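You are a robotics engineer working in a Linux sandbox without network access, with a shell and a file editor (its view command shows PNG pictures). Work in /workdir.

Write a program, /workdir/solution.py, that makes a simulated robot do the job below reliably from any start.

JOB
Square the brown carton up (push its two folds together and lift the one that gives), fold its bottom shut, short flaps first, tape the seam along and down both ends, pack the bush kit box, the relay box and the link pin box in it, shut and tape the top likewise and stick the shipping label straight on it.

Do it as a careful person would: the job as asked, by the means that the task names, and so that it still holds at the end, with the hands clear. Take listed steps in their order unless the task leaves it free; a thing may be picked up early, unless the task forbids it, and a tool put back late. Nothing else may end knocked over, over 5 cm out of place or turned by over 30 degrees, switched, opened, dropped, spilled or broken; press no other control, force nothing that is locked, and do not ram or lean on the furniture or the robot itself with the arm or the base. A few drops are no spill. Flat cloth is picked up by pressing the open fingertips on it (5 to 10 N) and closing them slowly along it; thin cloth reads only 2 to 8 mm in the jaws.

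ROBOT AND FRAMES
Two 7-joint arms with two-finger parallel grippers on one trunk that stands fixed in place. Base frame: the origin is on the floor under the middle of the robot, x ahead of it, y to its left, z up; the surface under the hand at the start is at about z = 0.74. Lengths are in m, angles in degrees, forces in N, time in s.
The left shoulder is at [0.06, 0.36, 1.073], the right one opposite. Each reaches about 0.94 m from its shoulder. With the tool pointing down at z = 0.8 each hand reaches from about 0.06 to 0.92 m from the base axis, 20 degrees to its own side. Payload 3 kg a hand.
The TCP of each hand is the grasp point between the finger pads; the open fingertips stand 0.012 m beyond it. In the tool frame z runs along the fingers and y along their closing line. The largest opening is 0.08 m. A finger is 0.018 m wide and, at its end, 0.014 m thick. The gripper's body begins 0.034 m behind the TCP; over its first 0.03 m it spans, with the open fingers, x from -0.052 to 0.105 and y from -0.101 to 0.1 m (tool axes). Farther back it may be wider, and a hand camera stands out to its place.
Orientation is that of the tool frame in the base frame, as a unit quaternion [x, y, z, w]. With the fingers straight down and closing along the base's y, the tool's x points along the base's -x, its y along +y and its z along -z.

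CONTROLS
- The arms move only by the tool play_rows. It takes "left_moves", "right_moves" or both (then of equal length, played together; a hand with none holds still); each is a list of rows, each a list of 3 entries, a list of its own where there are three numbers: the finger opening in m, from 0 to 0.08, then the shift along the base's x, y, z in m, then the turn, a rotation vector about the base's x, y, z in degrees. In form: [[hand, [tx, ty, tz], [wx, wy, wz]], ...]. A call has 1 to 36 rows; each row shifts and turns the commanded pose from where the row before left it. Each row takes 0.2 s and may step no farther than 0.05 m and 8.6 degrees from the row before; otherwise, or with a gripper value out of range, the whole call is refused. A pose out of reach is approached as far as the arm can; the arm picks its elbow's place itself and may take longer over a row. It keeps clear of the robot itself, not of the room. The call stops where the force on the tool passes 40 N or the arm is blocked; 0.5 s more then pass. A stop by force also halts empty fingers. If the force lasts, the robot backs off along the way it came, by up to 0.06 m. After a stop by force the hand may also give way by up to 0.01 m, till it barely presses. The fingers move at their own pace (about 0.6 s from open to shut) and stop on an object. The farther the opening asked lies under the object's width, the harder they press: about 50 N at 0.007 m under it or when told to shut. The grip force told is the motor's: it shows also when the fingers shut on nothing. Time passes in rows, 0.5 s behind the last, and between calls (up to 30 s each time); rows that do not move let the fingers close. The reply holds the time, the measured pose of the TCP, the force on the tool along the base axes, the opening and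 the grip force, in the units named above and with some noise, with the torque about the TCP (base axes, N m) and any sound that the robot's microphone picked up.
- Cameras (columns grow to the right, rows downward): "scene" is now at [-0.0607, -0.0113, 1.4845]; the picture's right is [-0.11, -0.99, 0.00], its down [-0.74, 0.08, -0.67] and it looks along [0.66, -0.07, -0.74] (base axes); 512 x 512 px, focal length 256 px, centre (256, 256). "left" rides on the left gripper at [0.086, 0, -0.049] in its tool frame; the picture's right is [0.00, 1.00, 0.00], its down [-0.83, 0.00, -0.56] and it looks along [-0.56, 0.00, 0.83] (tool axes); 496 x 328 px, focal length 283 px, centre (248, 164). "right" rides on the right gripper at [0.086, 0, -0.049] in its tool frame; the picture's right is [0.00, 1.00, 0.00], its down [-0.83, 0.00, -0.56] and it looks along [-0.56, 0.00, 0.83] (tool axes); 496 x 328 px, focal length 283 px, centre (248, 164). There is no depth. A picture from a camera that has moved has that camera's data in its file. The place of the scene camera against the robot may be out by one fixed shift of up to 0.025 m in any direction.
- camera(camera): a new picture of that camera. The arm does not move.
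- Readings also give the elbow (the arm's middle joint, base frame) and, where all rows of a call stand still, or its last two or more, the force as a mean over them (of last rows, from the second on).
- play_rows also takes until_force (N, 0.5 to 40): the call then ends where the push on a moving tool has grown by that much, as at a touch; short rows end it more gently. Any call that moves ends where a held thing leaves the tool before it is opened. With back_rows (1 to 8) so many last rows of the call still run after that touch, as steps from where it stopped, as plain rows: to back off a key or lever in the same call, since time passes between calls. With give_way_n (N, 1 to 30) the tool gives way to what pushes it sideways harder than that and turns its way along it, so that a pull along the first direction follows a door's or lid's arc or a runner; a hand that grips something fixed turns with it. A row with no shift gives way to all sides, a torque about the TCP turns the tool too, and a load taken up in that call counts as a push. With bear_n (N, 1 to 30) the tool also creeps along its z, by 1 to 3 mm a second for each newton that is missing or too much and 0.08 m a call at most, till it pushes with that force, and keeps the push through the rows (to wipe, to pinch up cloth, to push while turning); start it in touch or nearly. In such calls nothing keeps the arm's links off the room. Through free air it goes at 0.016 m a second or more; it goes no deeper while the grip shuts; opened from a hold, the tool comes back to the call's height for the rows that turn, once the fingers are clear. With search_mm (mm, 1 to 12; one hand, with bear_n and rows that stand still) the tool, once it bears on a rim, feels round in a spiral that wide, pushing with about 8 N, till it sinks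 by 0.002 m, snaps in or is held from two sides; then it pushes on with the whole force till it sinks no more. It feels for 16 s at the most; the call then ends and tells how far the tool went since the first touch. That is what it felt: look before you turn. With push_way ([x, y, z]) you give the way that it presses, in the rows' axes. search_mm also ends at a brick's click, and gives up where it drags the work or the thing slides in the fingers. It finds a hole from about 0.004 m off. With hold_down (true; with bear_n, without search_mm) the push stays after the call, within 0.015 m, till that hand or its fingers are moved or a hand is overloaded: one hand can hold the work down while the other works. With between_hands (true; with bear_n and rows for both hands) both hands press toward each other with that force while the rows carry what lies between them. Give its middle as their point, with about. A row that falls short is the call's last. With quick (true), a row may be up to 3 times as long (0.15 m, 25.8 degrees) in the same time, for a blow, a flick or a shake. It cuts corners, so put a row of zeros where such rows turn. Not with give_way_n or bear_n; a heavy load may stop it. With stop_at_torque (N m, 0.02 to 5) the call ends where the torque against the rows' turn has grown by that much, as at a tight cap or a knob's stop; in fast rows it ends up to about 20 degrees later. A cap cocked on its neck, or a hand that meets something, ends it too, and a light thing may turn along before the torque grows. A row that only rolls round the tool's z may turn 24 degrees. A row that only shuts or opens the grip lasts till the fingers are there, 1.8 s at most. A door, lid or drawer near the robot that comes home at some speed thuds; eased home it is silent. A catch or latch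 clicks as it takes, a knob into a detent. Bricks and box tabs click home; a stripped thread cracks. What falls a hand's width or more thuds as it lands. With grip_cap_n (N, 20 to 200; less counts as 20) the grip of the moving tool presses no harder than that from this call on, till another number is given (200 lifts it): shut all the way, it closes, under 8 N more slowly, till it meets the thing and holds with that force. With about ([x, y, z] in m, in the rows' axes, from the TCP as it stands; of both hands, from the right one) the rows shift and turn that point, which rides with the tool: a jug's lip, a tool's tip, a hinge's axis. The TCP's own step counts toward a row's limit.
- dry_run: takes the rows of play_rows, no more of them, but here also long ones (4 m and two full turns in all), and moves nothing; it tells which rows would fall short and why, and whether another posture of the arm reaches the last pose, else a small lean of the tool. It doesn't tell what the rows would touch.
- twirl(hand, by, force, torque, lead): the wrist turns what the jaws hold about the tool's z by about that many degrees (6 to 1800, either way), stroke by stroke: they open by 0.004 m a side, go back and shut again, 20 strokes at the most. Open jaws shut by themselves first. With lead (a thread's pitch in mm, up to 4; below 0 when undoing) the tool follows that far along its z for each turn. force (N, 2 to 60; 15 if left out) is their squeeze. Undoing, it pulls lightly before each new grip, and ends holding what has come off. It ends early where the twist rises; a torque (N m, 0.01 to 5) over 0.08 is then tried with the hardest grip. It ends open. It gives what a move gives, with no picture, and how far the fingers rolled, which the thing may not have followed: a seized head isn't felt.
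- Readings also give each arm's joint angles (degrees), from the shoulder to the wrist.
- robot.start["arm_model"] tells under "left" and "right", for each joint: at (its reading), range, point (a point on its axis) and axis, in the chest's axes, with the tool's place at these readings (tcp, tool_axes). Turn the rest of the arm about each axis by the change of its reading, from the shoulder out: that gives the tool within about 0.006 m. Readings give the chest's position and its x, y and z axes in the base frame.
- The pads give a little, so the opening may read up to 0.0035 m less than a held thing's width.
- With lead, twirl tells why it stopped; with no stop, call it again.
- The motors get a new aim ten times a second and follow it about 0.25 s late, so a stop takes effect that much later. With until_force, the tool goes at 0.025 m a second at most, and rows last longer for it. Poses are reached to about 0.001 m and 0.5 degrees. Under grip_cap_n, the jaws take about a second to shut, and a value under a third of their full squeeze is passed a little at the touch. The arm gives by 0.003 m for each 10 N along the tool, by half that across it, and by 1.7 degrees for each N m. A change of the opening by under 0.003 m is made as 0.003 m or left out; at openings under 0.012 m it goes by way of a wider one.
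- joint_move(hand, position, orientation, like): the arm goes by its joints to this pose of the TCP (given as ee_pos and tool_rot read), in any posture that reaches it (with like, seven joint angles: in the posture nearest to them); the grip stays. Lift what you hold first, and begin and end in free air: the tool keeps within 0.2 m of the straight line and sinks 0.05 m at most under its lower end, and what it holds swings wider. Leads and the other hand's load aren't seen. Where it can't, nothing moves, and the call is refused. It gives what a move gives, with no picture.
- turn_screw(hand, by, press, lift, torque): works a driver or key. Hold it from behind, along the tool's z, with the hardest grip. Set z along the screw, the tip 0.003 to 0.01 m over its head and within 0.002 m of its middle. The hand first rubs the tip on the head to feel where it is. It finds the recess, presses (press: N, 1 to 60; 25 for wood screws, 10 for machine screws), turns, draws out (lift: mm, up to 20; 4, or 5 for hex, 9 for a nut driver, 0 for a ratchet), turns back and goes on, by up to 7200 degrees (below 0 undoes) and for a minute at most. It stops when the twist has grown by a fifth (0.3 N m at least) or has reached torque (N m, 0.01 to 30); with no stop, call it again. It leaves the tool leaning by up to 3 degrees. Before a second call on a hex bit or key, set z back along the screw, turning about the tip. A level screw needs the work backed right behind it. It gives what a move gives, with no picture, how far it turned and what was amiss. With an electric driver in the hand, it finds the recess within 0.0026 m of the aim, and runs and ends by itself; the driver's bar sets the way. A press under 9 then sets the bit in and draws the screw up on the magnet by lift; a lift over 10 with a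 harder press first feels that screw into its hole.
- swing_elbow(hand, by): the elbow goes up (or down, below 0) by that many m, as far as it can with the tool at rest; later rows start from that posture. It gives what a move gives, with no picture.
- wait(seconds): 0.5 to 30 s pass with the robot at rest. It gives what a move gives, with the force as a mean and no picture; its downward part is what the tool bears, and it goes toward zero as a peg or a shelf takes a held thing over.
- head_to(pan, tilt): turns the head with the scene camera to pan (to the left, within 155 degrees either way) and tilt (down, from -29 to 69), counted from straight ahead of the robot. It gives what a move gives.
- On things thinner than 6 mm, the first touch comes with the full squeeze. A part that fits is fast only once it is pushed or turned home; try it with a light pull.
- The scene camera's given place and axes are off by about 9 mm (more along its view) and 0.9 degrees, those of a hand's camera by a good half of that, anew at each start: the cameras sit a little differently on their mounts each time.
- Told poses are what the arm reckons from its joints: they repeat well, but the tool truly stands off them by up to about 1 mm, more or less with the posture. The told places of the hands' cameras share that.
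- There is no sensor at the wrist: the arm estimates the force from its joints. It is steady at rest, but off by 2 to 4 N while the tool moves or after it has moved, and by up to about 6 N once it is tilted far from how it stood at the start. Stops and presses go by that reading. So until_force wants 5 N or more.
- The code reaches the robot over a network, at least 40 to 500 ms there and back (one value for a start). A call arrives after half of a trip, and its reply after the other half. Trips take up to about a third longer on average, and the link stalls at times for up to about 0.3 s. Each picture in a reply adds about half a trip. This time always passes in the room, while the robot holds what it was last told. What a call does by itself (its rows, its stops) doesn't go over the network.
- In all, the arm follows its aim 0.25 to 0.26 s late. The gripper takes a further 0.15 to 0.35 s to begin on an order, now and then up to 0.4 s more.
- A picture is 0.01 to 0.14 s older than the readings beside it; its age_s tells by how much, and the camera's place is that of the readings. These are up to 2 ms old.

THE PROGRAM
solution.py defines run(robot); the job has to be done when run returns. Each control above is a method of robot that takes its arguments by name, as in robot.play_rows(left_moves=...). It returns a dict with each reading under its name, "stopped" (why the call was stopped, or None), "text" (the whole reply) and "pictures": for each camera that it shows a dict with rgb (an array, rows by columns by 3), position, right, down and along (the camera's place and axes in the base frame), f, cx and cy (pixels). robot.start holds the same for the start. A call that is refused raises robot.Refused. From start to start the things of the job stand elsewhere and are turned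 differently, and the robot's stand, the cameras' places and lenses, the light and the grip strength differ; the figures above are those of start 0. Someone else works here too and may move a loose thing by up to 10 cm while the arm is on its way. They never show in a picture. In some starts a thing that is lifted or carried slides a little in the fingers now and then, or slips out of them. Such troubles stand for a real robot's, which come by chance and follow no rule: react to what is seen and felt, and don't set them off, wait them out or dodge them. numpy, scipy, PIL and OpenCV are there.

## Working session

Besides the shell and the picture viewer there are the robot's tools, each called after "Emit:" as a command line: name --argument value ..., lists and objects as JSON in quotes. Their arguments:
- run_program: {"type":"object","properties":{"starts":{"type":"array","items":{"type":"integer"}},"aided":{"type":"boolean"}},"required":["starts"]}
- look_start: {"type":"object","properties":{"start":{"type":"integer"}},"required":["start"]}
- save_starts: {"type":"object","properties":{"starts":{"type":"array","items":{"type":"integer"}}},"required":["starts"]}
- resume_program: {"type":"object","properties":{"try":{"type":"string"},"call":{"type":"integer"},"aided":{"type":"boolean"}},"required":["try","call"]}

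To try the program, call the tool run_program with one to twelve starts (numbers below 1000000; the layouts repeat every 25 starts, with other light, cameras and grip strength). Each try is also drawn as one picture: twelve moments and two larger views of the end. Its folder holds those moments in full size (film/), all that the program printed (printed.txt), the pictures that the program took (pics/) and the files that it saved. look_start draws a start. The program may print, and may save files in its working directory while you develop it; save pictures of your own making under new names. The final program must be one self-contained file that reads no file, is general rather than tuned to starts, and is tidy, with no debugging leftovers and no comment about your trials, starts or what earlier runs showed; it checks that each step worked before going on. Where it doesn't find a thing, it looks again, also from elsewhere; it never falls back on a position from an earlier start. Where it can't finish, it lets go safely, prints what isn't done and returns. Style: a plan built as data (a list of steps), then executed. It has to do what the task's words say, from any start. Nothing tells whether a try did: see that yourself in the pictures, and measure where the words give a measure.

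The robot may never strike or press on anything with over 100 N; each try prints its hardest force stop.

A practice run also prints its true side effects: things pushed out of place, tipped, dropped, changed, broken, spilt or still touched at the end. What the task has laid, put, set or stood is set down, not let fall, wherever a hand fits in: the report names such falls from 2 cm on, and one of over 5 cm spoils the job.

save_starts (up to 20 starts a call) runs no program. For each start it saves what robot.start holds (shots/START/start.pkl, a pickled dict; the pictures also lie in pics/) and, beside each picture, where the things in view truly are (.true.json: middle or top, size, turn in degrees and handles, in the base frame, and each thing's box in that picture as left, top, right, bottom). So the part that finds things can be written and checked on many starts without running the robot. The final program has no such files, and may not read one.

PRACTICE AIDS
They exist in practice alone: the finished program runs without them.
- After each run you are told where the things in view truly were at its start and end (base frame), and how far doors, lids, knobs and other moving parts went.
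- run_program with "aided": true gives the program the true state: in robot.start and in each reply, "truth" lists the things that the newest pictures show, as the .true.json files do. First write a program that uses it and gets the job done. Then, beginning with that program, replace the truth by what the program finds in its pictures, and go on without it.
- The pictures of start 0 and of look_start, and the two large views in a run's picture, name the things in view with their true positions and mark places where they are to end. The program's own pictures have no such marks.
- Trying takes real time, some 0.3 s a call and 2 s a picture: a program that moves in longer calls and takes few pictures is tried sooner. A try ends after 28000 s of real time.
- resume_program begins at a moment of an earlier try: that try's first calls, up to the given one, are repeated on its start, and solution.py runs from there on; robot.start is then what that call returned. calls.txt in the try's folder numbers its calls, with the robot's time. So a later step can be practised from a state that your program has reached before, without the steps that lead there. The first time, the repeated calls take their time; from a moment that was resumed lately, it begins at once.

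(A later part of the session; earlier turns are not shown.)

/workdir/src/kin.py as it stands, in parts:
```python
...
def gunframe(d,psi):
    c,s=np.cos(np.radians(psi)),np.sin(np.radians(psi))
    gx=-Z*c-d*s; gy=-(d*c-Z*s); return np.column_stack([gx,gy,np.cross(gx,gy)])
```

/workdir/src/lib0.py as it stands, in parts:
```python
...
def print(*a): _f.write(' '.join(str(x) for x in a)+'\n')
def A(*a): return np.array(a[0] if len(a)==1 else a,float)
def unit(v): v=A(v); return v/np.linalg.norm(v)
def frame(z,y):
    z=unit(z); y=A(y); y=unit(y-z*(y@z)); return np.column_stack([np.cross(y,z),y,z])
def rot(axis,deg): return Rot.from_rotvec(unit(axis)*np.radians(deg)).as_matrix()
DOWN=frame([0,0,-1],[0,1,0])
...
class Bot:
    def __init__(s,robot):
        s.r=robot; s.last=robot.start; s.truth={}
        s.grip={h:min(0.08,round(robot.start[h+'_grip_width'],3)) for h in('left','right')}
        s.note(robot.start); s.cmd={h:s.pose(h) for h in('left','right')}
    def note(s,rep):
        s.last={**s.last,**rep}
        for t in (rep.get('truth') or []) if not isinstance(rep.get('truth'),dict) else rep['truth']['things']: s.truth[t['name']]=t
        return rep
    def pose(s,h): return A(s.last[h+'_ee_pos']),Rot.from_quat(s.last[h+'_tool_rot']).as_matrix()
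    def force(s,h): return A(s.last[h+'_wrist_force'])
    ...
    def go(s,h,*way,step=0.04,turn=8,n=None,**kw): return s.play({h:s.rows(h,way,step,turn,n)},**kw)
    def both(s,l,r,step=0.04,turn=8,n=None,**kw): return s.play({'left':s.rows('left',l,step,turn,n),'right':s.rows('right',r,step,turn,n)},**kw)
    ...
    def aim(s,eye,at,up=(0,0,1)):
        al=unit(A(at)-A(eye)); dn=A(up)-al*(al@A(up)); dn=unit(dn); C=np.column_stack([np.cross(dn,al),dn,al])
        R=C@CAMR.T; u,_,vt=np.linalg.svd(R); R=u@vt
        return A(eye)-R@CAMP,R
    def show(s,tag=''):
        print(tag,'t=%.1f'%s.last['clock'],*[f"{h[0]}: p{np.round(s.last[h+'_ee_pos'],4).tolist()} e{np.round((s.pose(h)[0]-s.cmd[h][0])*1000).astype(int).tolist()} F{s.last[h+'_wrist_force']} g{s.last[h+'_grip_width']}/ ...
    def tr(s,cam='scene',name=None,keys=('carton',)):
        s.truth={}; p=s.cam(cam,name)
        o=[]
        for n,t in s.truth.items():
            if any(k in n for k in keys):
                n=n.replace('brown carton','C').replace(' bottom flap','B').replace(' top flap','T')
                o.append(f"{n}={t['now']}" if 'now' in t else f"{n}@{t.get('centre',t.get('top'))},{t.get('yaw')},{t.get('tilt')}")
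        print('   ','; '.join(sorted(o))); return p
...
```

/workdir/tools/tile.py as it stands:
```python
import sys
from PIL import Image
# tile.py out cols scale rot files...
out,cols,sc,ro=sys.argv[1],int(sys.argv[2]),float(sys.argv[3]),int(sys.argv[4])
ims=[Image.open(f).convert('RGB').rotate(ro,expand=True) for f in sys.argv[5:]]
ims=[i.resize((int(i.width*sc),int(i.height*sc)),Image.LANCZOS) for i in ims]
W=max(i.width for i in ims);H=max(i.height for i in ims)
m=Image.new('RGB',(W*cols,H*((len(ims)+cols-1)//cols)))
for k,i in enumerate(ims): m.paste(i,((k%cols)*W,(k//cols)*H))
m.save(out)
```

View /workdir/view/a.png

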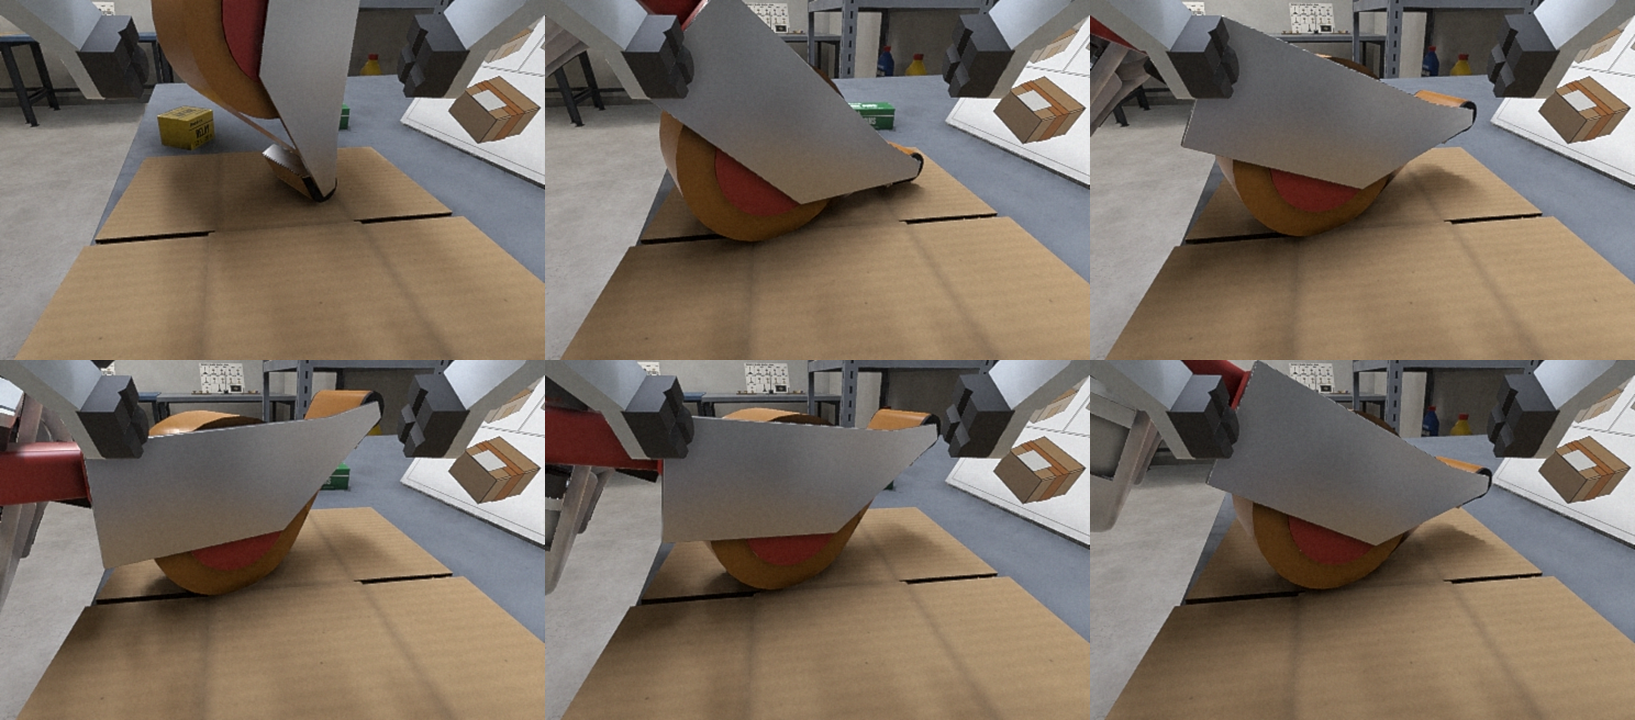

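```bash
cd /workdir; sed -i "s/s.grip={h:min(0.08,round(robot.start\[h+'_grip_width'\],3)) for/s.grip={h:0.0 if robot.start[h+'_grasp_force']>10 else min(0.08,round(robot.start[h+'_grip_width'],3)) for/" src/lib0.py; grep -c "grasp_force'\]>10" src/lib0.py; sed -n 5,11p runs/011_start0/calls.txt | tr '\n' ';'; cat > src/ex6.py <<'E'
H=DOWN; GP=A(-0.05,-0.0185,0); RO=A(0.141,-0.05,0)
def gp(roller,d,psi):
    G=gunframe(d,psi); return roller+G@(GP-RO),G@H
def run(robot):
    b=Bot(robot)
    d=A(np.cos(np.radians(-7)),np.sin(np.radians(-7)),0)
    r=A(0.719,0.101,0.755+0.0125)-0.03*d
    def L(tag):
        print(tag,np.round(b.pose('left')[0],4),np.round((b.pose('left')[0]-b.cmd['left'][0])*1000),b.last['left_wrist_force'],b.last['left_ft_torque'],b.last['left_grip_width'],[l for l in b.last['text'].split('\n') if not l.startswith(('left_','right_','chest','head','clock'))])
    b.go('left',gp(r+Z*0.02,d,-36)); L('over')
    for k in range(14):
        b.go('left',gp(r+Z*(0.006-0.002*k),d,-36),(None,None),(None,None)); L('dn%d'%k)
        if b.force('left')[2]>4: break
    r=r+Z*(0.006-0.002*k)
    b.go('left',gp(r+0.015*d,d,-36),step=0.005); L('mv')
    b.go('left',gp(r+0.03*d,d,-10),step=0.005,turn=3); L('mv')
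    for k in range(3):
        b.go('left',(b.cmd['left'][0]+0.02*d,None),step=0.005); L('mv%d'%k)
    b.go('right',(b.cmd['right'][0]+Z*0.08,None,0.08))
    b.go('right',b.aim(A(0.68,-0.10,0.90),r+0.04*d)); b.tr('right','c0',keys=('gun','tape'))
    b.go('left',(b.cmd['left'][0]+Z*0.03,None),step=0.005); L('up');  b.tr('right','c1',keys=('gun','tape'))
E
cat src/lib0.py src/kin.py src/ex6.py > solution.py
```

```text
1
5 10.7 s play_rows;6 15.7 s joint_move;7 18.0 s play_rows;8 19.6 s play_rows;9 21.1 s play_rows;10 22.7 s wait;11 23.9 s play_rows;
```

Emit:
resume_program --try "011_start0" --call 8 --aided true

```text
start 0: the program ran to its end; ended at 53 s after 23 calls; force stops 0; side effects: parcel gun is still touched; picture: runs/013_start0/film.png
truly, at the start (base frame, m): bush kit box middle [0.807, -0.333, 0.758], turned 5.0 degrees; brown carton inside top [0.671, 0.071, 0.818], turned -97.0 degrees; relay box middle [0.65, 0.245, 0.758], turned -128.0 degrees; link pin box middle [0.824, 0.265, 0.755], turned -10.0 degrees; shipping label middle [0.933, -0.275, 0.815], turned -71.0 degrees; brown carton back bottom flap middle [0.609, -0.072, 0.751], turned to 0.0 degrees (shut 90.0, open 0.0); brown carton back wall middle [0.697, -0.083, 0.751], turned to 178.0 degrees (shut 90.0, open 0.0); brown carton left bottom flap middle [0.635, 0.111, 0.748], turned to 0.0 degrees (shut 90.0, open 0.0); brown carton back top flap middle [0.785, -0.094, 0.751], turned to 0.0 degrees (shut 90.0, open 0.0); brown carton front bottom flap middle [0.627, 0.076, 0.742], turned to 0.0 degrees (shut 90.0, open 0.0); brown carton left wall middle [0.719, 0.101, 0.748], turned to 2.0 degrees (shut 90.0, open 0.0); brown carton left top flap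 middle [0.804, 0.09, 0.748], turned to 0.0 degrees (shut 90.0, open 0.0); brown carton front top flap middle [0.803, 0.055, 0.742], turned to 0.0 degrees (shut 90.0, open 0.0); label feeder middle [0.958, -0.266, 0.777], turned -71.0 degrees; red tape gun middle [0.818, 0.395, 0.769], turned -4.0 degrees
truly, at the end (base frame, m): bush kit box middle [0.807, -0.333, 0.758], turned 5.0 degrees; brown carton inside top [0.671, 0.072, 0.818], turned -97.0 degrees; relay box middle [0.65, 0.245, 0.758], turned -128.0 degrees; link pin box middle [0.824, 0.265, 0.755], turned -10.0 degrees; shipping label middle [0.933, -0.275, 0.815], turned -71.0 degrees; red tape gun middle [0.708, 0.103, 0.91], turned -10.0 degrees; brown carton back wall middle [0.698, -0.082, 0.751], turned to 178.0 degrees (shut 90.0, open 0.0); brown carton left wall middle [0.719, 0.101, 0.748], turned to 2.0 degrees (shut 90.0, open 0.0); brown carton back bottom flap middle [0.61, -0.072, 0.751], turned to 0.0 degrees (shut 90.0, open 0.0); brown carton front bottom flap middle [0.627, 0.077, 0.742], turned to 0.0 degrees (shut 90.0, open 0.0); brown carton back top flap middle [0.787, -0.092, 0.751], turned to 0.0 degrees (shut 90.0, open 0.0); brown carton front top flap middle [0.804, 0.056, 0.742], turned to -0.0 degrees (shut 90.0, open 0.0); brown carton left bottom flap middle [0.635, 0.111, 0.748], turned to 0.0 degrees (shut 90.0, open 0.0); brown carton left top flap middle [0.804, 0.092, 0.748], turned to 0.4 degrees (shut 90.0, open 0.0); carton leaflet middle [1.053, 0.04, 0.873], turned -87.0 degrees; label feeder middle [0.958, -0.266, 0.777], turned -71.0 degrees
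truly, parts that move: brown carton back bottom flap turns from 90 (shut) to 0 (open) degrees: 0 at the start, 0 to 0 on the way, 0 at the end; brown carton back wall turns from 90 (shut) to 0 (open) degrees: 178 at the start, 178 to 178 on the way, 178 at the end; brown carton left bottom flap turns from 90 (shut) to 0 (open) degrees: 0 at the start, 0 to 0 on the way, 0 at the end; brown carton back top flap turns from 90 (shut) to 0 (open) degrees: 0 at the start, 0 to 0 on the way, 0 at the end; brown carton front bottom flap turns from 90 (shut) to 0 (open) degrees: 0 at the start, 0 to 0 on the way, 0 at the end; brown carton left wall turns from 90 (shut) to 0 (open) degrees: 2 at the start, 2 to 2 on the way, 2 at the end; brown carton left top flap turns from 90 (shut) to 0 (open) degrees: 0 at the start, 0 to 0.4 on the way, 0.4 at the end; brown carton front top flap turns from 90 (shut) to 0 (open) degrees: 0 at the start, 0 to 0.1 on the way, -0 at the end
```

```bash
cd /workdir; W=175 tools/L ; cd $(ls -d runs/*/|tail -1); python3 ../../tools/tile.py ../../view/a.png 3 1.1 180 c[0-9]*.png
```

```text
/workdir/runs/013_start0/
over [0.5527 0.1212 0.9227] [ 0. -0. -1.] [-1.3, 1.7, -6.2] [-0.26, 0.03, 0.3] 0.0221 ["left joints allow a turn about the tool's z of: [200.0, -120.0]"]
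dn0 [0.5524 0.1215 0.909 ] [-0.  0. -1.] [-1.5, 0.9, -6.3] [-0.3, 0.03, 0.38] 0.0221 ["left joints allow a turn about the tool's z of: [200.0, -120.0]"]
dn1 [0.5528 0.1215 0.9067] [ 0.  0. -1.] [-1.8, 1.0, -6.1] [-0.26, 0.05, 0.4] 0.0221 ["left joints allow a turn about the tool's z of: [200.0, -120.0]"]
dn2 [0.5526 0.1215 0.9052] [ 0.  0. -0.] [-1.3, 1.2, -6.2] [-0.26, 0.04, 0.38] 0.0221 ["left joints allow a turn about the tool's z of: [200.0, -120.0]"]
dn3 [0.5526 0.1217 0.9032] [ 0.  0. -0.] [-1.2, 1.4, -3.7] [-0.27, -0.24, 0.31] 0.0221 ["left joints allow a turn about the tool's z of: [200.0, -120.0]"]
dn4 [0.5529 0.1216 0.9022] [0. 0. 1.] [-0.7, 0.9, -2.7] [-0.33, -0.49, 0.27] 0.0218 ["left joints allow a turn about the tool's z of: [200.0, -120.0]"]
dn5 [0.5532 0.1217 0.9004] [1. 0. 1.] [-1.7, 0.7, -0.2] [-0.36, -0.79, 0.29] 0.0218 ["left joints allow a turn about the tool's z of: [200.0, -120.0]"]
dn6 [0.5528 0.1217 0.8988] [0. 0. 1.] [-1.5, 1.4, 0.8] [-0.38, -0.86, 0.32] 0.0218 ["left joints allow a turn about the tool's z of: [200.0, -120.0]"]
dn7 [0.553  0.1213 0.8962] [ 1. -0.  1.] [-1.3, 1.3, 1.4] [-0.41, -1.0, 0.32] 0.0218 ["left joints allow a turn about the tool's z of: [200.0, -120.0]"]
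dn8 [0.5527 0.1215 0.8948] [0. 0. 1.] [-1.5, 1.0, 1.8] [-0.38, -1.04, 0.34] 0.0218 ["left joints allow a turn about the tool's z of: [200.0, -130.0]"]
dn9 [0.5525 0.1217 0.8934] [0. 0. 2.] [-2.1, 1.4, 3.0] [-0.38, -1.15, 0.33] 0.0218 ["left joints allow a turn about the tool's z of: [200.0, -130.0]"]
dn10 [0.5535 0.1215 0.892 ] [1. 0. 2.] [-2.1, 2.0, 3.9] [-0.48, -1.33, 0.34] 0.0218 ["left joints allow a turn about the tool's z of: [200.0, -130.0]"]
dn11 [0.5529 0.1212 0.8901] [ 0. -0.  3.] [-2.3, 2.0, 4.6] [-0.48, -1.39, 0.33] 0.0221 ["left joints allow a turn about the tool's z of: [200.0, -130.0]"]
mv [0.5674 0.1198 0.8899] [0. 0. 2.] [-3.7, 2.2, 3.6] [-0.59, -1.38, 0.46] 0.0221 ["left joints allow a turn about the tool's z of: [200.0, -120.0]"]
mv [0.6562 0.1089 0.9377] [1. 0. 4.] [-2.8, 3.4, 5.4] [-0.61, -1.1, 0.43] 0.0228 ["left joints allow a turn about the tool's z of: [240.0, -90.0]"]
mv0 [0.6764 0.1067 0.938 ] [1. 0. 4.] [-4.5, 2.8, 8.0] [-0.59, -1.12, 0.44] 0.0228 ["left joints allow a turn about the tool's z of: [240.0, -80.0]"]
mv1 [0.696  0.104  0.9379] [1. 0. 4.] [-4.3, 2.5, 7.8] [-0.61, -1.05, 0.42] 0.0228 ["left joints allow a turn about the tool's z of: [240.0, -80.0]"]
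mv2 [0.7163 0.1017 0.938 ] [1. 0. 4.] [-4.6, 3.4, 6.3] [-0.65, -1.04, 0.53] 0.0228 ["left joints allow a turn about the tool's z of: [270.0, -80.0]"]
    red tape gun@[0.714, 0.102, 0.884],-9.0,91
up [0.7164 0.1019 0.9631] [ 2.  0. -1.] [-2.0, 2.7, -9.1] [-0.59, -0.12, 0.29] 0.0221 ["left joints allow a turn about the tool's z of: [250.0, -80.0]"]
    red tape gun@[0.708, 0.103, 0.91],-10.0,90
```

View /workdir/view/a.png

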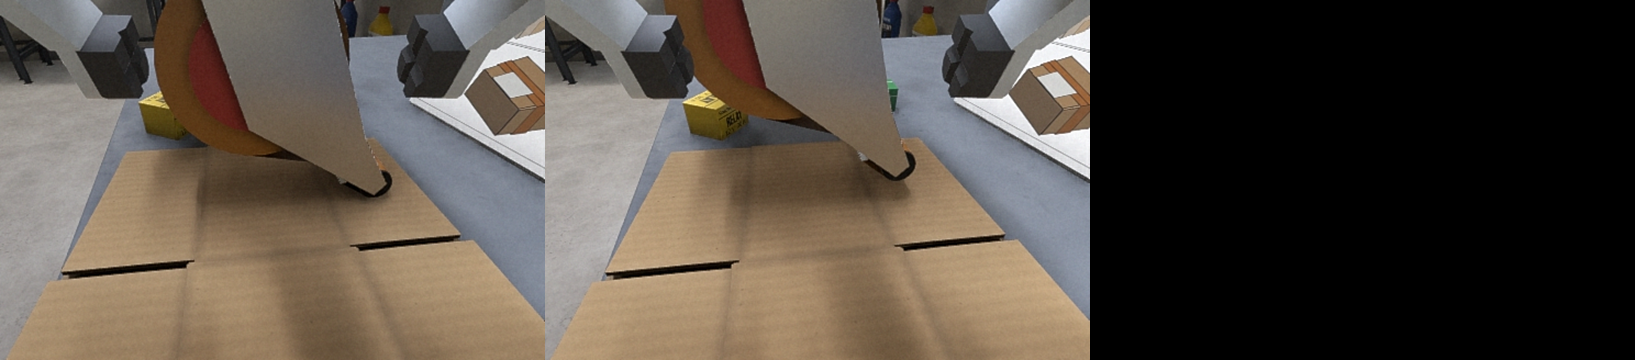

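```bash
cd /workdir; cat > src/ex7.py <<'E'
u=A(np.cos(np.radians(-97)),np.sin(np.radians(-97)),0); a=np.cross(Z,u)
c=A(0.715,0.066,0.743); K=c+0.11*u
RL0=frame(-Z,np.cross(-Z,-u)); RR0=frame(-Z,np.cross(-Z,-u))
def poses(th,ph,F,tl,tr):
    t,p=np.radians(th),np.radians(ph)
    Lf=K+0.22*(-np.cos(p)*u+np.sin(p)*Z); Rf=K+0.15*(np.cos(t-p)*u+np.sin(t-p)*Z)
    dg=unit(Rf-Lf); RL=rot(a,tl)@RL0; RR=rot(a,-tr)@RR0
    return (Lf+RL@A(0.009,0,-0.0105)+dg*F/1700,RL),(Rf+RR@A(-0.009,0,-0.0052)-dg*F/1700,RR)
def level(th): t=np.radians(th); return np.degrees(np.arctan2(0.15*np.sin(t),0.22+0.15*np.cos(t)))
def run(robot):
    b=Bot(robot)
    b.note(robot.head_to(pan=0,tilt=42))
    print((rot(a,20)@RL0)[:,2],(rot(a,-20)@RR0)[:,2])
    l,r=poses(2,0,-15,0,0)
    b.both([(l[0]+Z*0.1,l[1],0.06),l],[(r[0]+Z*0.1,r[1],0.06),r]); b.show('down')
    def to(th,ph,F,tl,tr,n=4,look=True):
        l,r=poses(th,ph,F,tl,tr); b.both([l],[r],n=n)
        print('th',th,'ph',ph,*[f"{h} F {b.force(h)@u:.1f} {b.force(h)[2]:.1f} e {(b.pose(h)[0]-b.cmd[h][0])@u*1000:.1f} {(b.pose(h)[0]-b.cmd[h][0])[2]*1000:.1f};" for h in('left','right')])
        if look: b.tr(keys=('wall',))
    to(2,0,28,0,0,8); to(6,0,28,0,0); to(12,0,20,0,0); to(25,0,10,0,0); to(40,6,6,3,3); to(55,16,4,8,10)
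    for th,tl,tr in((70,12,16),(90,20,22),(105,26,26)): to(th,level(th),3,tl,tr)
    to(90,level(90),3,20,22); to(75,20,2,16,16); to(60,12,2,10,10);to(50,5,1,5,5); to(40,0,0,0,0)
    b.both([(b.cmd['left'][0]-0.02*u+0.03*Z,None)],[(b.cmd['right'][0]+0.03*u,None)],step=0.01); b.tr()
E
cat src/lib0.py src/kin.py src/ex7.py > solution.py
```

```text
(no output)
```

Emit:
run_program --starts '[0]' --aided true

```text
start 0: the program ran to its end; ended at 31 s after 32 calls; force stops 0; side effects: none; picture: runs/014_start0/film.png
truly, at the start (base frame, m): bush kit box middle [0.807, -0.333, 0.758], turned 5.0 degrees; brown carton inside top [0.671, 0.071, 0.818], turned -97.0 degrees; relay box middle [0.65, 0.245, 0.758], turned -128.0 degrees; link pin box middle [0.824, 0.265, 0.755], turned -10.0 degrees; shipping label middle [0.933, -0.275, 0.815], turned -71.0 degrees; brown carton back bottom flap middle [0.609, -0.072, 0.751], turned to 0.0 degrees (shut 90.0, open 0.0); brown carton back wall middle [0.697, -0.083, 0.751], turned to 178.0 degrees (shut 90.0, open 0.0); brown carton left bottom flap middle [0.635, 0.111, 0.748], turned to 0.0 degrees (shut 90.0, open 0.0); brown carton back top flap middle [0.785, -0.094, 0.751], turned to 0.0 degrees (shut 90.0, open 0.0); brown carton front bottom flap middle [0.627, 0.076, 0.742], turned to 0.0 degrees (shut 90.0, open 0.0); brown carton left wall middle [0.719, 0.101, 0.748], turned to 2.0 degrees (shut 90.0, open 0.0); brown carton left top flap middle [0.804, 0.09, 0.748], turned to 0.0 degrees (shut 90.0, open 0.0); brown carton front top flap middle [0.803, 0.055, 0.742], turned to 0.0 degrees (shut 90.0, open 0.0); label feeder middle [0.958, -0.266, 0.777], turned -71.0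 degrees; red tape gun middle [0.818, 0.395, 0.769], turned -4.0 degrees
truly, at the end (base frame, m): bush kit box middle [0.807, -0.333, 0.758], turned 5.0 degrees; brown carton inside top [0.67, 0.048, 0.818], turned -98.0 degrees; relay box middle [0.65, 0.245, 0.758], turned -128.0 degrees; link pin box middle [0.824, 0.265, 0.755], turned -10.0 degrees; shipping label middle [0.933, -0.275, 0.815], turned -71.0 degrees; brown carton back wall middle [0.694, -0.102, 0.784], turned to 165.2 degrees (shut 90.0, open 0.0); brown carton left wall middle [0.72, 0.08, 0.765], turned to 14.8 degrees (shut 90.0, open 0.0); brown carton right bottom flap middle [0.605, -0.127, 0.761], turned to -0.0 degrees (shut 90.0, open 0.0); brown carton back top flap middle [0.782, -0.114, 0.784], turned to -0.0 degrees (shut 90.0, open 0.0); brown carton back bottom flap middle [0.606, -0.089, 0.784], turned to 0.0 degrees (shut 90.0, open 0.0); brown carton left bottom flap middle [0.635, 0.091, 0.765], turned to 0.2 degrees (shut 90.0, open 0.0); brown carton left top flap middle [0.804, 0.068, 0.765], turned to 0.1 degrees (shut 90.0, open 0.0); brown carton front bottom flap middle [0.626, 0.054, 0.742], turned to 0.1 degrees (shut 90.0, open 0.0); brown carton front top flap middle [0.802, 0.03, 0.742], turned to 0.0 degrees (shut 90.0, open 0.0); red tape gun middle [0.818, 0.395, 0.769], turned -4.0 degrees; label feeder middle [0.958, -0.266, 0.777], turned -71.0 degrees
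truly, parts that move: brown carton back bottom flap turns from 90 (shut) to 0 (open) degrees: 0 at the start, 0 to 0 on the way, 0 at the end; brown carton back wall turns from 90 (shut) to 0 (open) degrees: 178 at the start, 122.7 to 178 on the way, 165.2 at the end; brown carton left bottom flap turns from 90 (shut) to 0 (open) degrees: 0 at the start, 0 to 0.2 on the way, 0.2 at the end; brown carton back top flap turns from 90 (shut) to 0 (open) degrees: 0 at the start, 0 to 0 on the way, -0 at the end; brown carton front bottom flap turns from 90 (shut) to 0 (open) degrees: 0 at the start, 0 to 0.1 on the way, 0.1 at the end; brown carton left wall turns from 90 (shut) to 0 (open) degrees: 2 at the start, 2 to 57.3 on the way, 14.8 at the end; brown carton left top flap turns from 90 (shut) to 0 (open) degrees: 0 at the start, 0 to 0.1 on the way, 0.1 at the end; brown carton front top flap turns from 90 (shut) to 0 (open) degrees: 0 at the start, 0 to 0.1 on the way, 0 at the end
```

```bash
cd /workdir; W=175 tools/L
```

```text
/workdir/runs/014_start0/
[ 0.04168177  0.33947078 -0.93969262] [-0.04168177 -0.33947078 -0.93969262]
down t=5.0 l: p[0.7304, 0.1934, 0.7554] e[0, 1, 2] F[-1.2, -0.8, -0.6] g0.0601/0.0 r: p[0.6813, -0.2094, 0.7543] e[0, 0, 1] F[-0.4, -1.0, 0.4] g0.0601/0.0
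th 2 ph 0 left F -26.5 1.1 e -17.3 1.2; right F 26.8 4.4 e 15.5 -0.0;
    C back wall=178.0; C left wall=2.0
th 6 ph 0 left F -27.4 0.5 e -17.8 0.3; right F 28.5 -0.4 e 15.5 -1.2;
    C back wall=174.7; C left wall=5.3
th 12 ph 0 left F -20.0 -1.0 e -12.8 -0.1; right F 20.7 0.9 e 11.4 0.5;
    C back wall=167.7; C left wall=12.3
th 25 ph 0 left F -10.7 -2.2 e -6.6 -0.2; right F 8.5 -0.7 e 5.8 0.6;
    C back wall=153.4; C left wall=26.6
th 40 ph 6 left F -6.0 -2.9 e -4.7 0.1; right F 5.0 0.4 e 3.0 0.9;
    C back wall=137.8; C left wall=42.2
th 55 ph 16 left F -4.0 -0.4 e -3.3 0.2; right F 4.1 0.7 e 2.6 1.1;
    C back wall=122.7; C left wall=57.3; C right wall=57.3
th 70 ph 27.453867928487327 left F 1.6 -0.8 e -0.9 0.5; right F -0.0 -0.9 e 1.8 -0.2;
    C back wall=165.2; C left wall=14.8
th 90 ph 34.28687697720896 left F 1.0 -0.7 e -1.7 0.8; right F -0.6 0.3 e 0.8 0.8;
    C back wall=165.2; C left wall=14.8
STOP stopped in row 1 (left hand): the arm was blocked (arm near the other arm); the commanded pose is now the measured one
th 105 ph 38.64961752472632 left F 0.5 -1.1 e 0.0 0.0; right F -0.5 0.3 e 0.0 0.0;
    C back wall=165.2; C left wall=14.8
th 90 ph 34.28687697720896 left F 0.6 -0.7 e -0.5 0.1; right F -1.4 1.0 e 0.0 0.4;
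    C back wall=165.2; C left wall=14.8
th 75 ph 20 left F 1.2 0.7 e 0.4 -0.1; right F -1.0 -0.8 e -0.2 0.3;
    C back wall=165.2; C left wall=14.8
th 60 ph 12 left F 1.0 0.5 e 0.3 0.7; right F -0.5 -0.5 e -0.8 -0.5;
    C back wall=165.2; C left wall=14.8
th 50 ph 5 left F 2.0 0.1 e -0.3 0.3; right F -0.7 -0.7 e 0.1 -0.4;
    C back wall=165.2; C left wall=14.8
th 40 ph 0 left F 1.2 -0.4 e -0.3 0.4; right F -0.5 0.3 e 0.3 0.1;
    C back wall=165.2; C left wall=14.8
    C back wall=165.2; C backB=0.0; C backT=-0.0; C frontB=0.1; C frontT=0.0; C inside@[0.67, 0.048, 0.818],-98.0,None; C left wall=14.8; C leftB=0.2; C leftT=0.1; C rightB=-0
```

```bash
cd /workdir && ls && ls runs src tools && cat src/lib0.py src/kin.py
```

```text
pics
runs
shots
solution.py
src
start0
tools
view
runs:
003_start0
004_start0
005_start0
006_start0
007_start0
008_start0
009_start0
010_start0
011_start0
012_start0
013_start0
014_start0

src:
ex1.py
ex2.py
ex3.py
ex4.py
ex5.py
ex6.py
ex7.py
kin.py
lib0.py

tools:
L
k1.py
mont.py
summ.py
tile.py
tri.py
import numpy as np, time
from scipy.spatial.transform import Rotation as Rot
from PIL import Image
_f=open('log.txt','w',buffering=1)
def print(*a): _f.write(' '.join(str(x) for x in a)+'\n')
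def A(*a): return np.array(a[0] if len(a)==1 else a,float)
def unit(v): v=A(v); return v/np.linalg.norm(v)
def frame(z,y):
    z=unit(z); y=A(y); y=unit(y-z*(y@z)); return np.column_stack([np.cross(y,z),y,z])
def rot(axis,deg): return Rot.from_rotvec(unit(axis)*np.radians(deg)).as_matrix()
DOWN=frame([0,0,-1],[0,1,0])
CAMP=A(0.086,0,-0.049); CAMR=np.column_stack([[0,1,0],[-0.8271,0,-0.562],[-0.562,0,0.8271]])
class Bot:
    def __init__(s,robot):
        s.r=robot; s.last=robot.start; s.truth={}
        s.grip={h:0.0 if robot.start[h+'_grasp_force']>10 else min(0.08,round(robot.start[h+'_grip_width'],3)) for h in('left','right')}
        s.note(robot.start); s.cmd={h:s.pose(h) for h in('left','right')}
    def note(s,rep):
        s.last={**s.last,**rep}
        for t in (rep.get('truth') or []) if not isinstance(rep.get('truth'),dict) else rep['truth']['things']: s.truth[t['name']]=t
        return rep
    def pose(s,h): return A(s.last[h+'_ee_pos']),Rot.from_quat(s.last[h+'_tool_rot']).as_matrix()
    def force(s,h): return A(s.last[h+'_wrist_force'])
    def rows(s,h,way,step=0.04,turn=8,n=None):
        p,R=s.cmd[h]; out=[]
        for w in way:
            q=p if w[0] is None else A(w[0]); Q=R if w[1] is None else w[1]
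            g=s.grip[h] if len(w)<3 or w[2] is None else w[2]; s.grip[h]=g
            rv=Rot.from_matrix(Q@R.T).as_rotvec(degrees=True)
            k=max(1,int(np.ceil(np.linalg.norm(q-p)/step)),int(np.ceil(np.linalg.norm(rv)/turn))) if n is None else n
            out+=[[float(g),((q-p)/k).tolist(),(rv/k).tolist()]]*k
            p,R=q,Q
        s.cmd[h]=(p,R)
        return out
    def play(s,rows,**kw):
        n=max(len(v) for v in rows.values())
        for h in rows: rows[h]=rows[h]+[[rows[h][-1][0],[0,0,0],[0,0,0]]]*(n-len(rows[h]))
        for i in range(0,n,36):
            rep=s.note(s.r.play_rows(**{h+'_moves':v[i:i+36] for h,v in rows.items()},**kw))
            far=[k for k in rep if 'out of reach' in k]
            if far: print('FAR',far[0][:5],rep[far[0]])
            snd=[l for l in rep['text'].split('\n') if 'sound' in l or 'heard' in l]
            if snd: print('SOUND',snd)
            if rep['stopped'] or far or any(k in kw for k in('bear_n','give_way_n')):
                for h in (('left','right') if rep['stopped'] and 'limit' in rep['stopped'] else rows): s.cmd[h]=s.pose(h)
            if rep['stopped']: print('STOP',rep['stopped'][:130]); break
        return rep
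    def go(s,h,*way,step=0.04,turn=8,n=None,**kw): return s.play({h:s.rows(h,way,step,turn,n)},**kw)
    def both(s,l,r,step=0.04,turn=8,n=None,**kw): return s.play({'left':s.rows('left',l,step,turn,n),'right':s.rows('right',r,step,turn,n)},**kw)
    def cam(s,c,name=None):
        rep=s.note(s.r.camera(camera=c)); p=rep['pictures'][c]
        if name: Image.fromarray(p['rgb']).save(name+'.png')
        return p
    def aim(s,eye,at,up=(0,0,1)):
        al=unit(A(at)-A(eye)); dn=A(up)-al*(al@A(up)); dn=unit(dn); C=np.column_stack([np.cross(dn,al),dn,al])
        R=C@CAMR.T; u,_,vt=np.linalg.svd(R); R=u@vt
        return A(eye)-R@CAMP,R
    def show(s,tag=''):
        print(tag,'t=%.1f'%s.last['clock'],*[f"{h[0]}: p{np.round(s.last[h+'_ee_pos'],4).tolist()} e{np.round((s.pose(h)[0]-s.cmd[h][0])*1000).astype(int).tolist()} F{s.last[h+'_wrist_force']} g{s.last[h+'_grip_width']}/{s.last[h+'_grasp_force']}" for h in('left','right')])
    def tr(s,cam='scene',name=None,keys=('carton',)):
        s.truth={}; p=s.cam(cam,name)
        o=[]
        for n,t in s.truth.items():
            if any(k in n for k in keys):
                n=n.replace('brown carton','C').replace(' bottom flap','B').replace(' top flap','T')
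                o.append(f"{n}={t['now']}" if 'now' in t else f"{n}@{t.get('centre',t.get('top'))},{t.get('yaw')},{t.get('tilt')}")
        print('   ','; '.join(sorted(o))); return p
Z=A(0,0,1)
def skew(v): return np.array([[0,-v[2],v[1]],[v[2],0,-v[0]],[-v[1],v[0],0]])
class Kin:
    def __init__(s,start,h):
        m=start['arm_model'][h]; o=A(start['chest position'])
        s.q0=np.radians(m['at']); s.lim=np.radians(m['range']); s.pt=A(m['point'])+o
        s.ax=np.array([unit(a) for a in m['axis']]); s.K=[skew(a) for a in s.ax]; s.K2=[k@k for k in s.K]
        s.tcp=A(m['tcp'])+o; u,_,vt=np.linalg.svd(A(m['tool_axes']).T); s.R0=u@vt
    def fk(s,q):
        R=np.eye(3); t=np.zeros(3); P=[];X=[]
        for i in range(7):
            P.append(R@s.pt[i]+t); X.append(R@s.ax[i]); d=q[i]-s.q0[i]
            Q=np.eye(3)+np.sin(d)*s.K[i]+(1-np.cos(d))*s.K2[i]
            t=t+R@(s.pt[i]-Q@s.pt[i]); R=R@Q
        return R@s.tcp+t,R@s.R0,np.array(P),np.array(X)
    def ik(s,p,R,q,iters=60,centre=0.1):
        q=q.copy(); mid=s.lim.mean(1); half=(s.lim[:,1]-s.lim[:,0])/2
        for it in range(iters):
            a,B,P,X=s.fk(q); e=np.r_[p-a,0.3*Rot.from_matrix(R@B.T).as_rotvec()]
            J=np.vstack([np.cross(X,a-P).T,0.3*X.T]); Ji=J.T@np.linalg.inv(J@J.T+1e-4*np.eye(6))
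            x=(q-mid)/half; g=-centre*x**5*3 if it<iters-8 else 0*x
            dq=Ji@e+(np.eye(7)-Ji@J)@g; dq*=min(1,0.3/max(1e-9,abs(dq).max()))
            q=np.clip(q+dq,s.lim[:,0],s.lim[:,1])
            if abs(dq).max()<1e-4: break
        return q,np.linalg.norm(e)
    def margin(s,q): return np.degrees(np.minimum(q-s.lim[:,0],s.lim[:,1]-q).min())
def Q(R): return Rot.from_matrix(R).as_quat().tolist()
def jmove(b,h,p,R,like=None):
    kw={} if like is None else {'like':[float(x) for x in like]}
    rep=b.note(b.r.joint_move(hand=h,position=A(p).tolist(),orientation=Q(R),**kw)); b.cmd[h]=(A(p),R)
    if rep['stopped']: print('JSTOP',rep['stopped']); b.cmd[h]=b.pose(h)
    return rep
def gunframe(d,psi):
    c,s=np.cos(np.radians(psi)),np.sin(np.radians(psi))
    gx=-Z*c-d*s; gy=-(d*c-Z*s); return np.column_stack([gx,gy,np.cross(gx,gy)])
```

```bash
cd /workdir && cat src/ex7.py && cat tools/L tools/tile.py && cat shots/0/pics/000_scene.true.json | head -150
```

```text
u=A(np.cos(np.radians(-97)),np.sin(np.radians(-97)),0); a=np.cross(Z,u)
c=A(0.715,0.066,0.743); K=c+0.11*u
RL0=frame(-Z,np.cross(-Z,-u)); RR0=frame(-Z,np.cross(-Z,-u))
def poses(th,ph,F,tl,tr):
    t,p=np.radians(th),np.radians(ph)
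    Lf=K+0.22*(-np.cos(p)*u+np.sin(p)*Z); Rf=K+0.15*(np.cos(t-p)*u+np.sin(t-p)*Z)
    dg=unit(Rf-Lf); RL=rot(a,tl)@RL0; RR=rot(a,-tr)@RR0
    return (Lf+RL@A(0.009,0,-0.0105)+dg*F/1700,RL),(Rf+RR@A(-0.009,0,-0.0052)-dg*F/1700,RR)
def level(th): t=np.radians(th); return np.degrees(np.arctan2(0.15*np.sin(t),0.22+0.15*np.cos(t)))
def run(robot):
    b=Bot(robot)
    b.note(robot.head_to(pan=0,tilt=42))
    print((rot(a,20)@RL0)[:,2],(rot(a,-20)@RR0)[:,2])
    l,r=poses(2,0,-15,0,0)
    b.both([(l[0]+Z*0.1,l[1],0.06),l],[(r[0]+Z*0.1,r[1],0.06),r]); b.show('down')
    def to(th,ph,F,tl,tr,n=4,look=True):
        l,r=poses(th,ph,F,tl,tr); b.both([l],[r],n=n)
        print('th',th,'ph',ph,*[f"{h} F {b.force(h)@u:.1f} {b.force(h)[2]:.1f} e {(b.pose(h)[0]-b.cmd[h][0])@u*1000:.1f} {(b.pose(h)[0]-b.cmd[h][0])[2]*1000:.1f};" for h in('left','right')])
        if look: b.tr(keys=('wall',))
    to(2,0,28,0,0,8); to(6,0,28,0,0); to(12,0,20,0,0); to(25,0,10,0,0); to(40,6,6,3,3); to(55,16,4,8,10)
    for th,tl,tr in((70,12,16),(90,20,22),(105,26,26)): to(th,level(th),3,tl,tr)
    to(90,level(90),3,20,22); to(75,20,2,16,16); to(60,12,2,10,10);to(50,5,1,5,5); to(40,0,0,0,0)
    b.both([(b.cmd['left'][0]-0.02*u+0.03*Z,None)],[(b.cmd['right'][0]+0.03*u,None)],step=0.01); b.tr()
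#!/bin/bash
d=$(ls -d /workdir/runs/*/ | tail -1); echo $d; cut -c1-${W:-230} $d/log.txt | tail -${1:-60}
import sys
from PIL import Image
# tile.py out cols scale rot files...
out,cols,sc,ro=sys.argv[1],int(sys.argv[2]),float(sys.argv[3]),int(sys.argv[4])
ims=[Image.open(f).convert('RGB').rotate(ro,expand=True) for f in sys.argv[5:]]
ims=[i.resize((int(i.width*sc),int(i.height*sc)),Image.LANCZOS) for i in ims]
W=max(i.width for i in ims);H=max(i.height for i in ims)
m=Image.new('RGB',(W*cols,H*((len(ims)+cols-1)//cols)))
for k,i in enumerate(ims): m.paste(i,((k%cols)*W,(k//cols)*H))
m.save(out)
{"time_s": 0.0, "things": [{"name": "bush kit box", "centre": [0.807, -0.333, 0.758], "size": [0.09, 0.052, 0.036], "yaw": 5.0, "tilt": 0, "foot_top_z": [0.74, 0.776], "box": [299, 203, 318, 224]}, {"name": "brown carton inside", "top": [0.671, 0.071, 0.818], "size": [0.208, 0.138], "yaw": -97.0}, {"name": "relay box", "centre": [0.65, 0.245, 0.758], "size": [0.05, 0.044, 0.036], "yaw": -128.0, "tilt": 0, "foot_top_z": [0.74, 0.776], "box": [162, 239, 182, 257]}, {"name": "link pin box", "centre": [0.824, 0.265, 0.755], "size": [0.085, 0.036, 0.03], "yaw": -10.0, "tilt": 0, "foot_top_z": [0.74, 0.77], "box": [164, 211, 179, 229]}, {"name": "shipping label", "centre": [0.933, -0.275, 0.815], "size": [0.076, 0.114, 0.0], "yaw": -71.0, "tilt": 0, "foot_top_z": [0.814, 0.816], "box": [278, 179, 305, 196]}, {"name": "brown carton back bottom flap", "centre": [0.609, -0.072, 0.751], "handles": [[0.575, -0.104, 0.751]], "moves": "turns", "axis": [-0.12, -0.99, 0.0], "pivot": [0.647, -0.077, 0.751], "now": 0.0, "shut_open": [90.0, 0.0], "box": [226, 244, 283, 259]}, {"name": "brown carton back wall", "centre": [0.697, -0.083, 0.751], "moves": "turns", "axis": [-0.99, 0.12, 0.0], "pivot":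 [0.684, -0.192, 0.749], "now": 178.0, "shut_open": [90.0, 0.0], "box": [227, 226, 283, 245]}, {"name": "brown carton left bottom flap", "centre": [0.635, 0.111, 0.748], "handles": [[0.603, 0.091, 0.749]], "moves": "turns", "axis": [-0.12, -0.99, 0.03], "pivot": [0.673, 0.106, 0.748], "now": 0.0, "shut_open": [90.0, 0.0], "box": [187, 243, 226, 258]}, {"name": "brown carton back top flap", "centre": [0.785, -0.094, 0.751], "handles": [[0.815, -0.097, 0.751]], "moves": "turns", "axis": [0.12, 0.99, 0.0], "pivot": [0.747, -0.089, 0.751], "now": 0.0, "shut_open": [90.0, 0.0], "box": [230, 215, 280, 227]}, {"name": "brown carton front bottom flap", "centre": [0.627, 0.076, 0.742], "handles": [[0.602, 0.115, 0.742]], "moves": "turns", "axis": [0.12, 0.99, 0.0], "pivot": [0.665, 0.072, 0.742], "now": 0.0, "shut_open": [90.0, 0.0], "box": [187, 245, 243, 260]}, {"name": "brown carton left wall", "centre": [0.719, 0.101, 0.748], "moves": "turns", "axis": [-0.99, 0.12, 0.0], "pivot": [0.71, 0.026, 0.749], "now": 2.0, "shut_open": [90.0, 0.0], "box": [190, 227, 229, 244]}, {"name": "brown carton left top flap", "centre": [0.804, 0.09, 0.748], "handles": [[0.833, 0.087, 0.748]], "moves": "turns", "axis": [0.12, 0.99, -0.03], "pivot": [0.766, 0.095, 0.748], "now": 0.0, "shut_open": [90.0, 0.0], "box": [195, 216, 230, 227]}, {"name": "brown carton front top flap", "centre": [0.803, 0.055, 0.742], "handles": [[0.833, 0.052, 0.742]], "moves": "turns", "axis": [-0.12, -0.99, 0.0], "pivot": [0.765, 0.06, 0.742], "now": 0.0, "shut_open": [90.0, 0.0]}, {"name": "label feeder", "centre": [0.958, -0.266, 0.777], "size": [0.12, 0.118, 0.075], "yaw": -71.0, "tilt": 0, "foot_top_z": [0.74, 0.815], "box": [271, 176, 305, 206]}, {"name": "red tape gun", "centre": [0.818, 0.395, 0.769], "size": [0.307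, 0.125, 0.058], "yaw": -4.0, "tilt": 0, "foot_top_z": [0.74, 0.798], "handles": [[0.724, 0.383, 0.769]], "box": [125, 194, 163, 249]}]}
```

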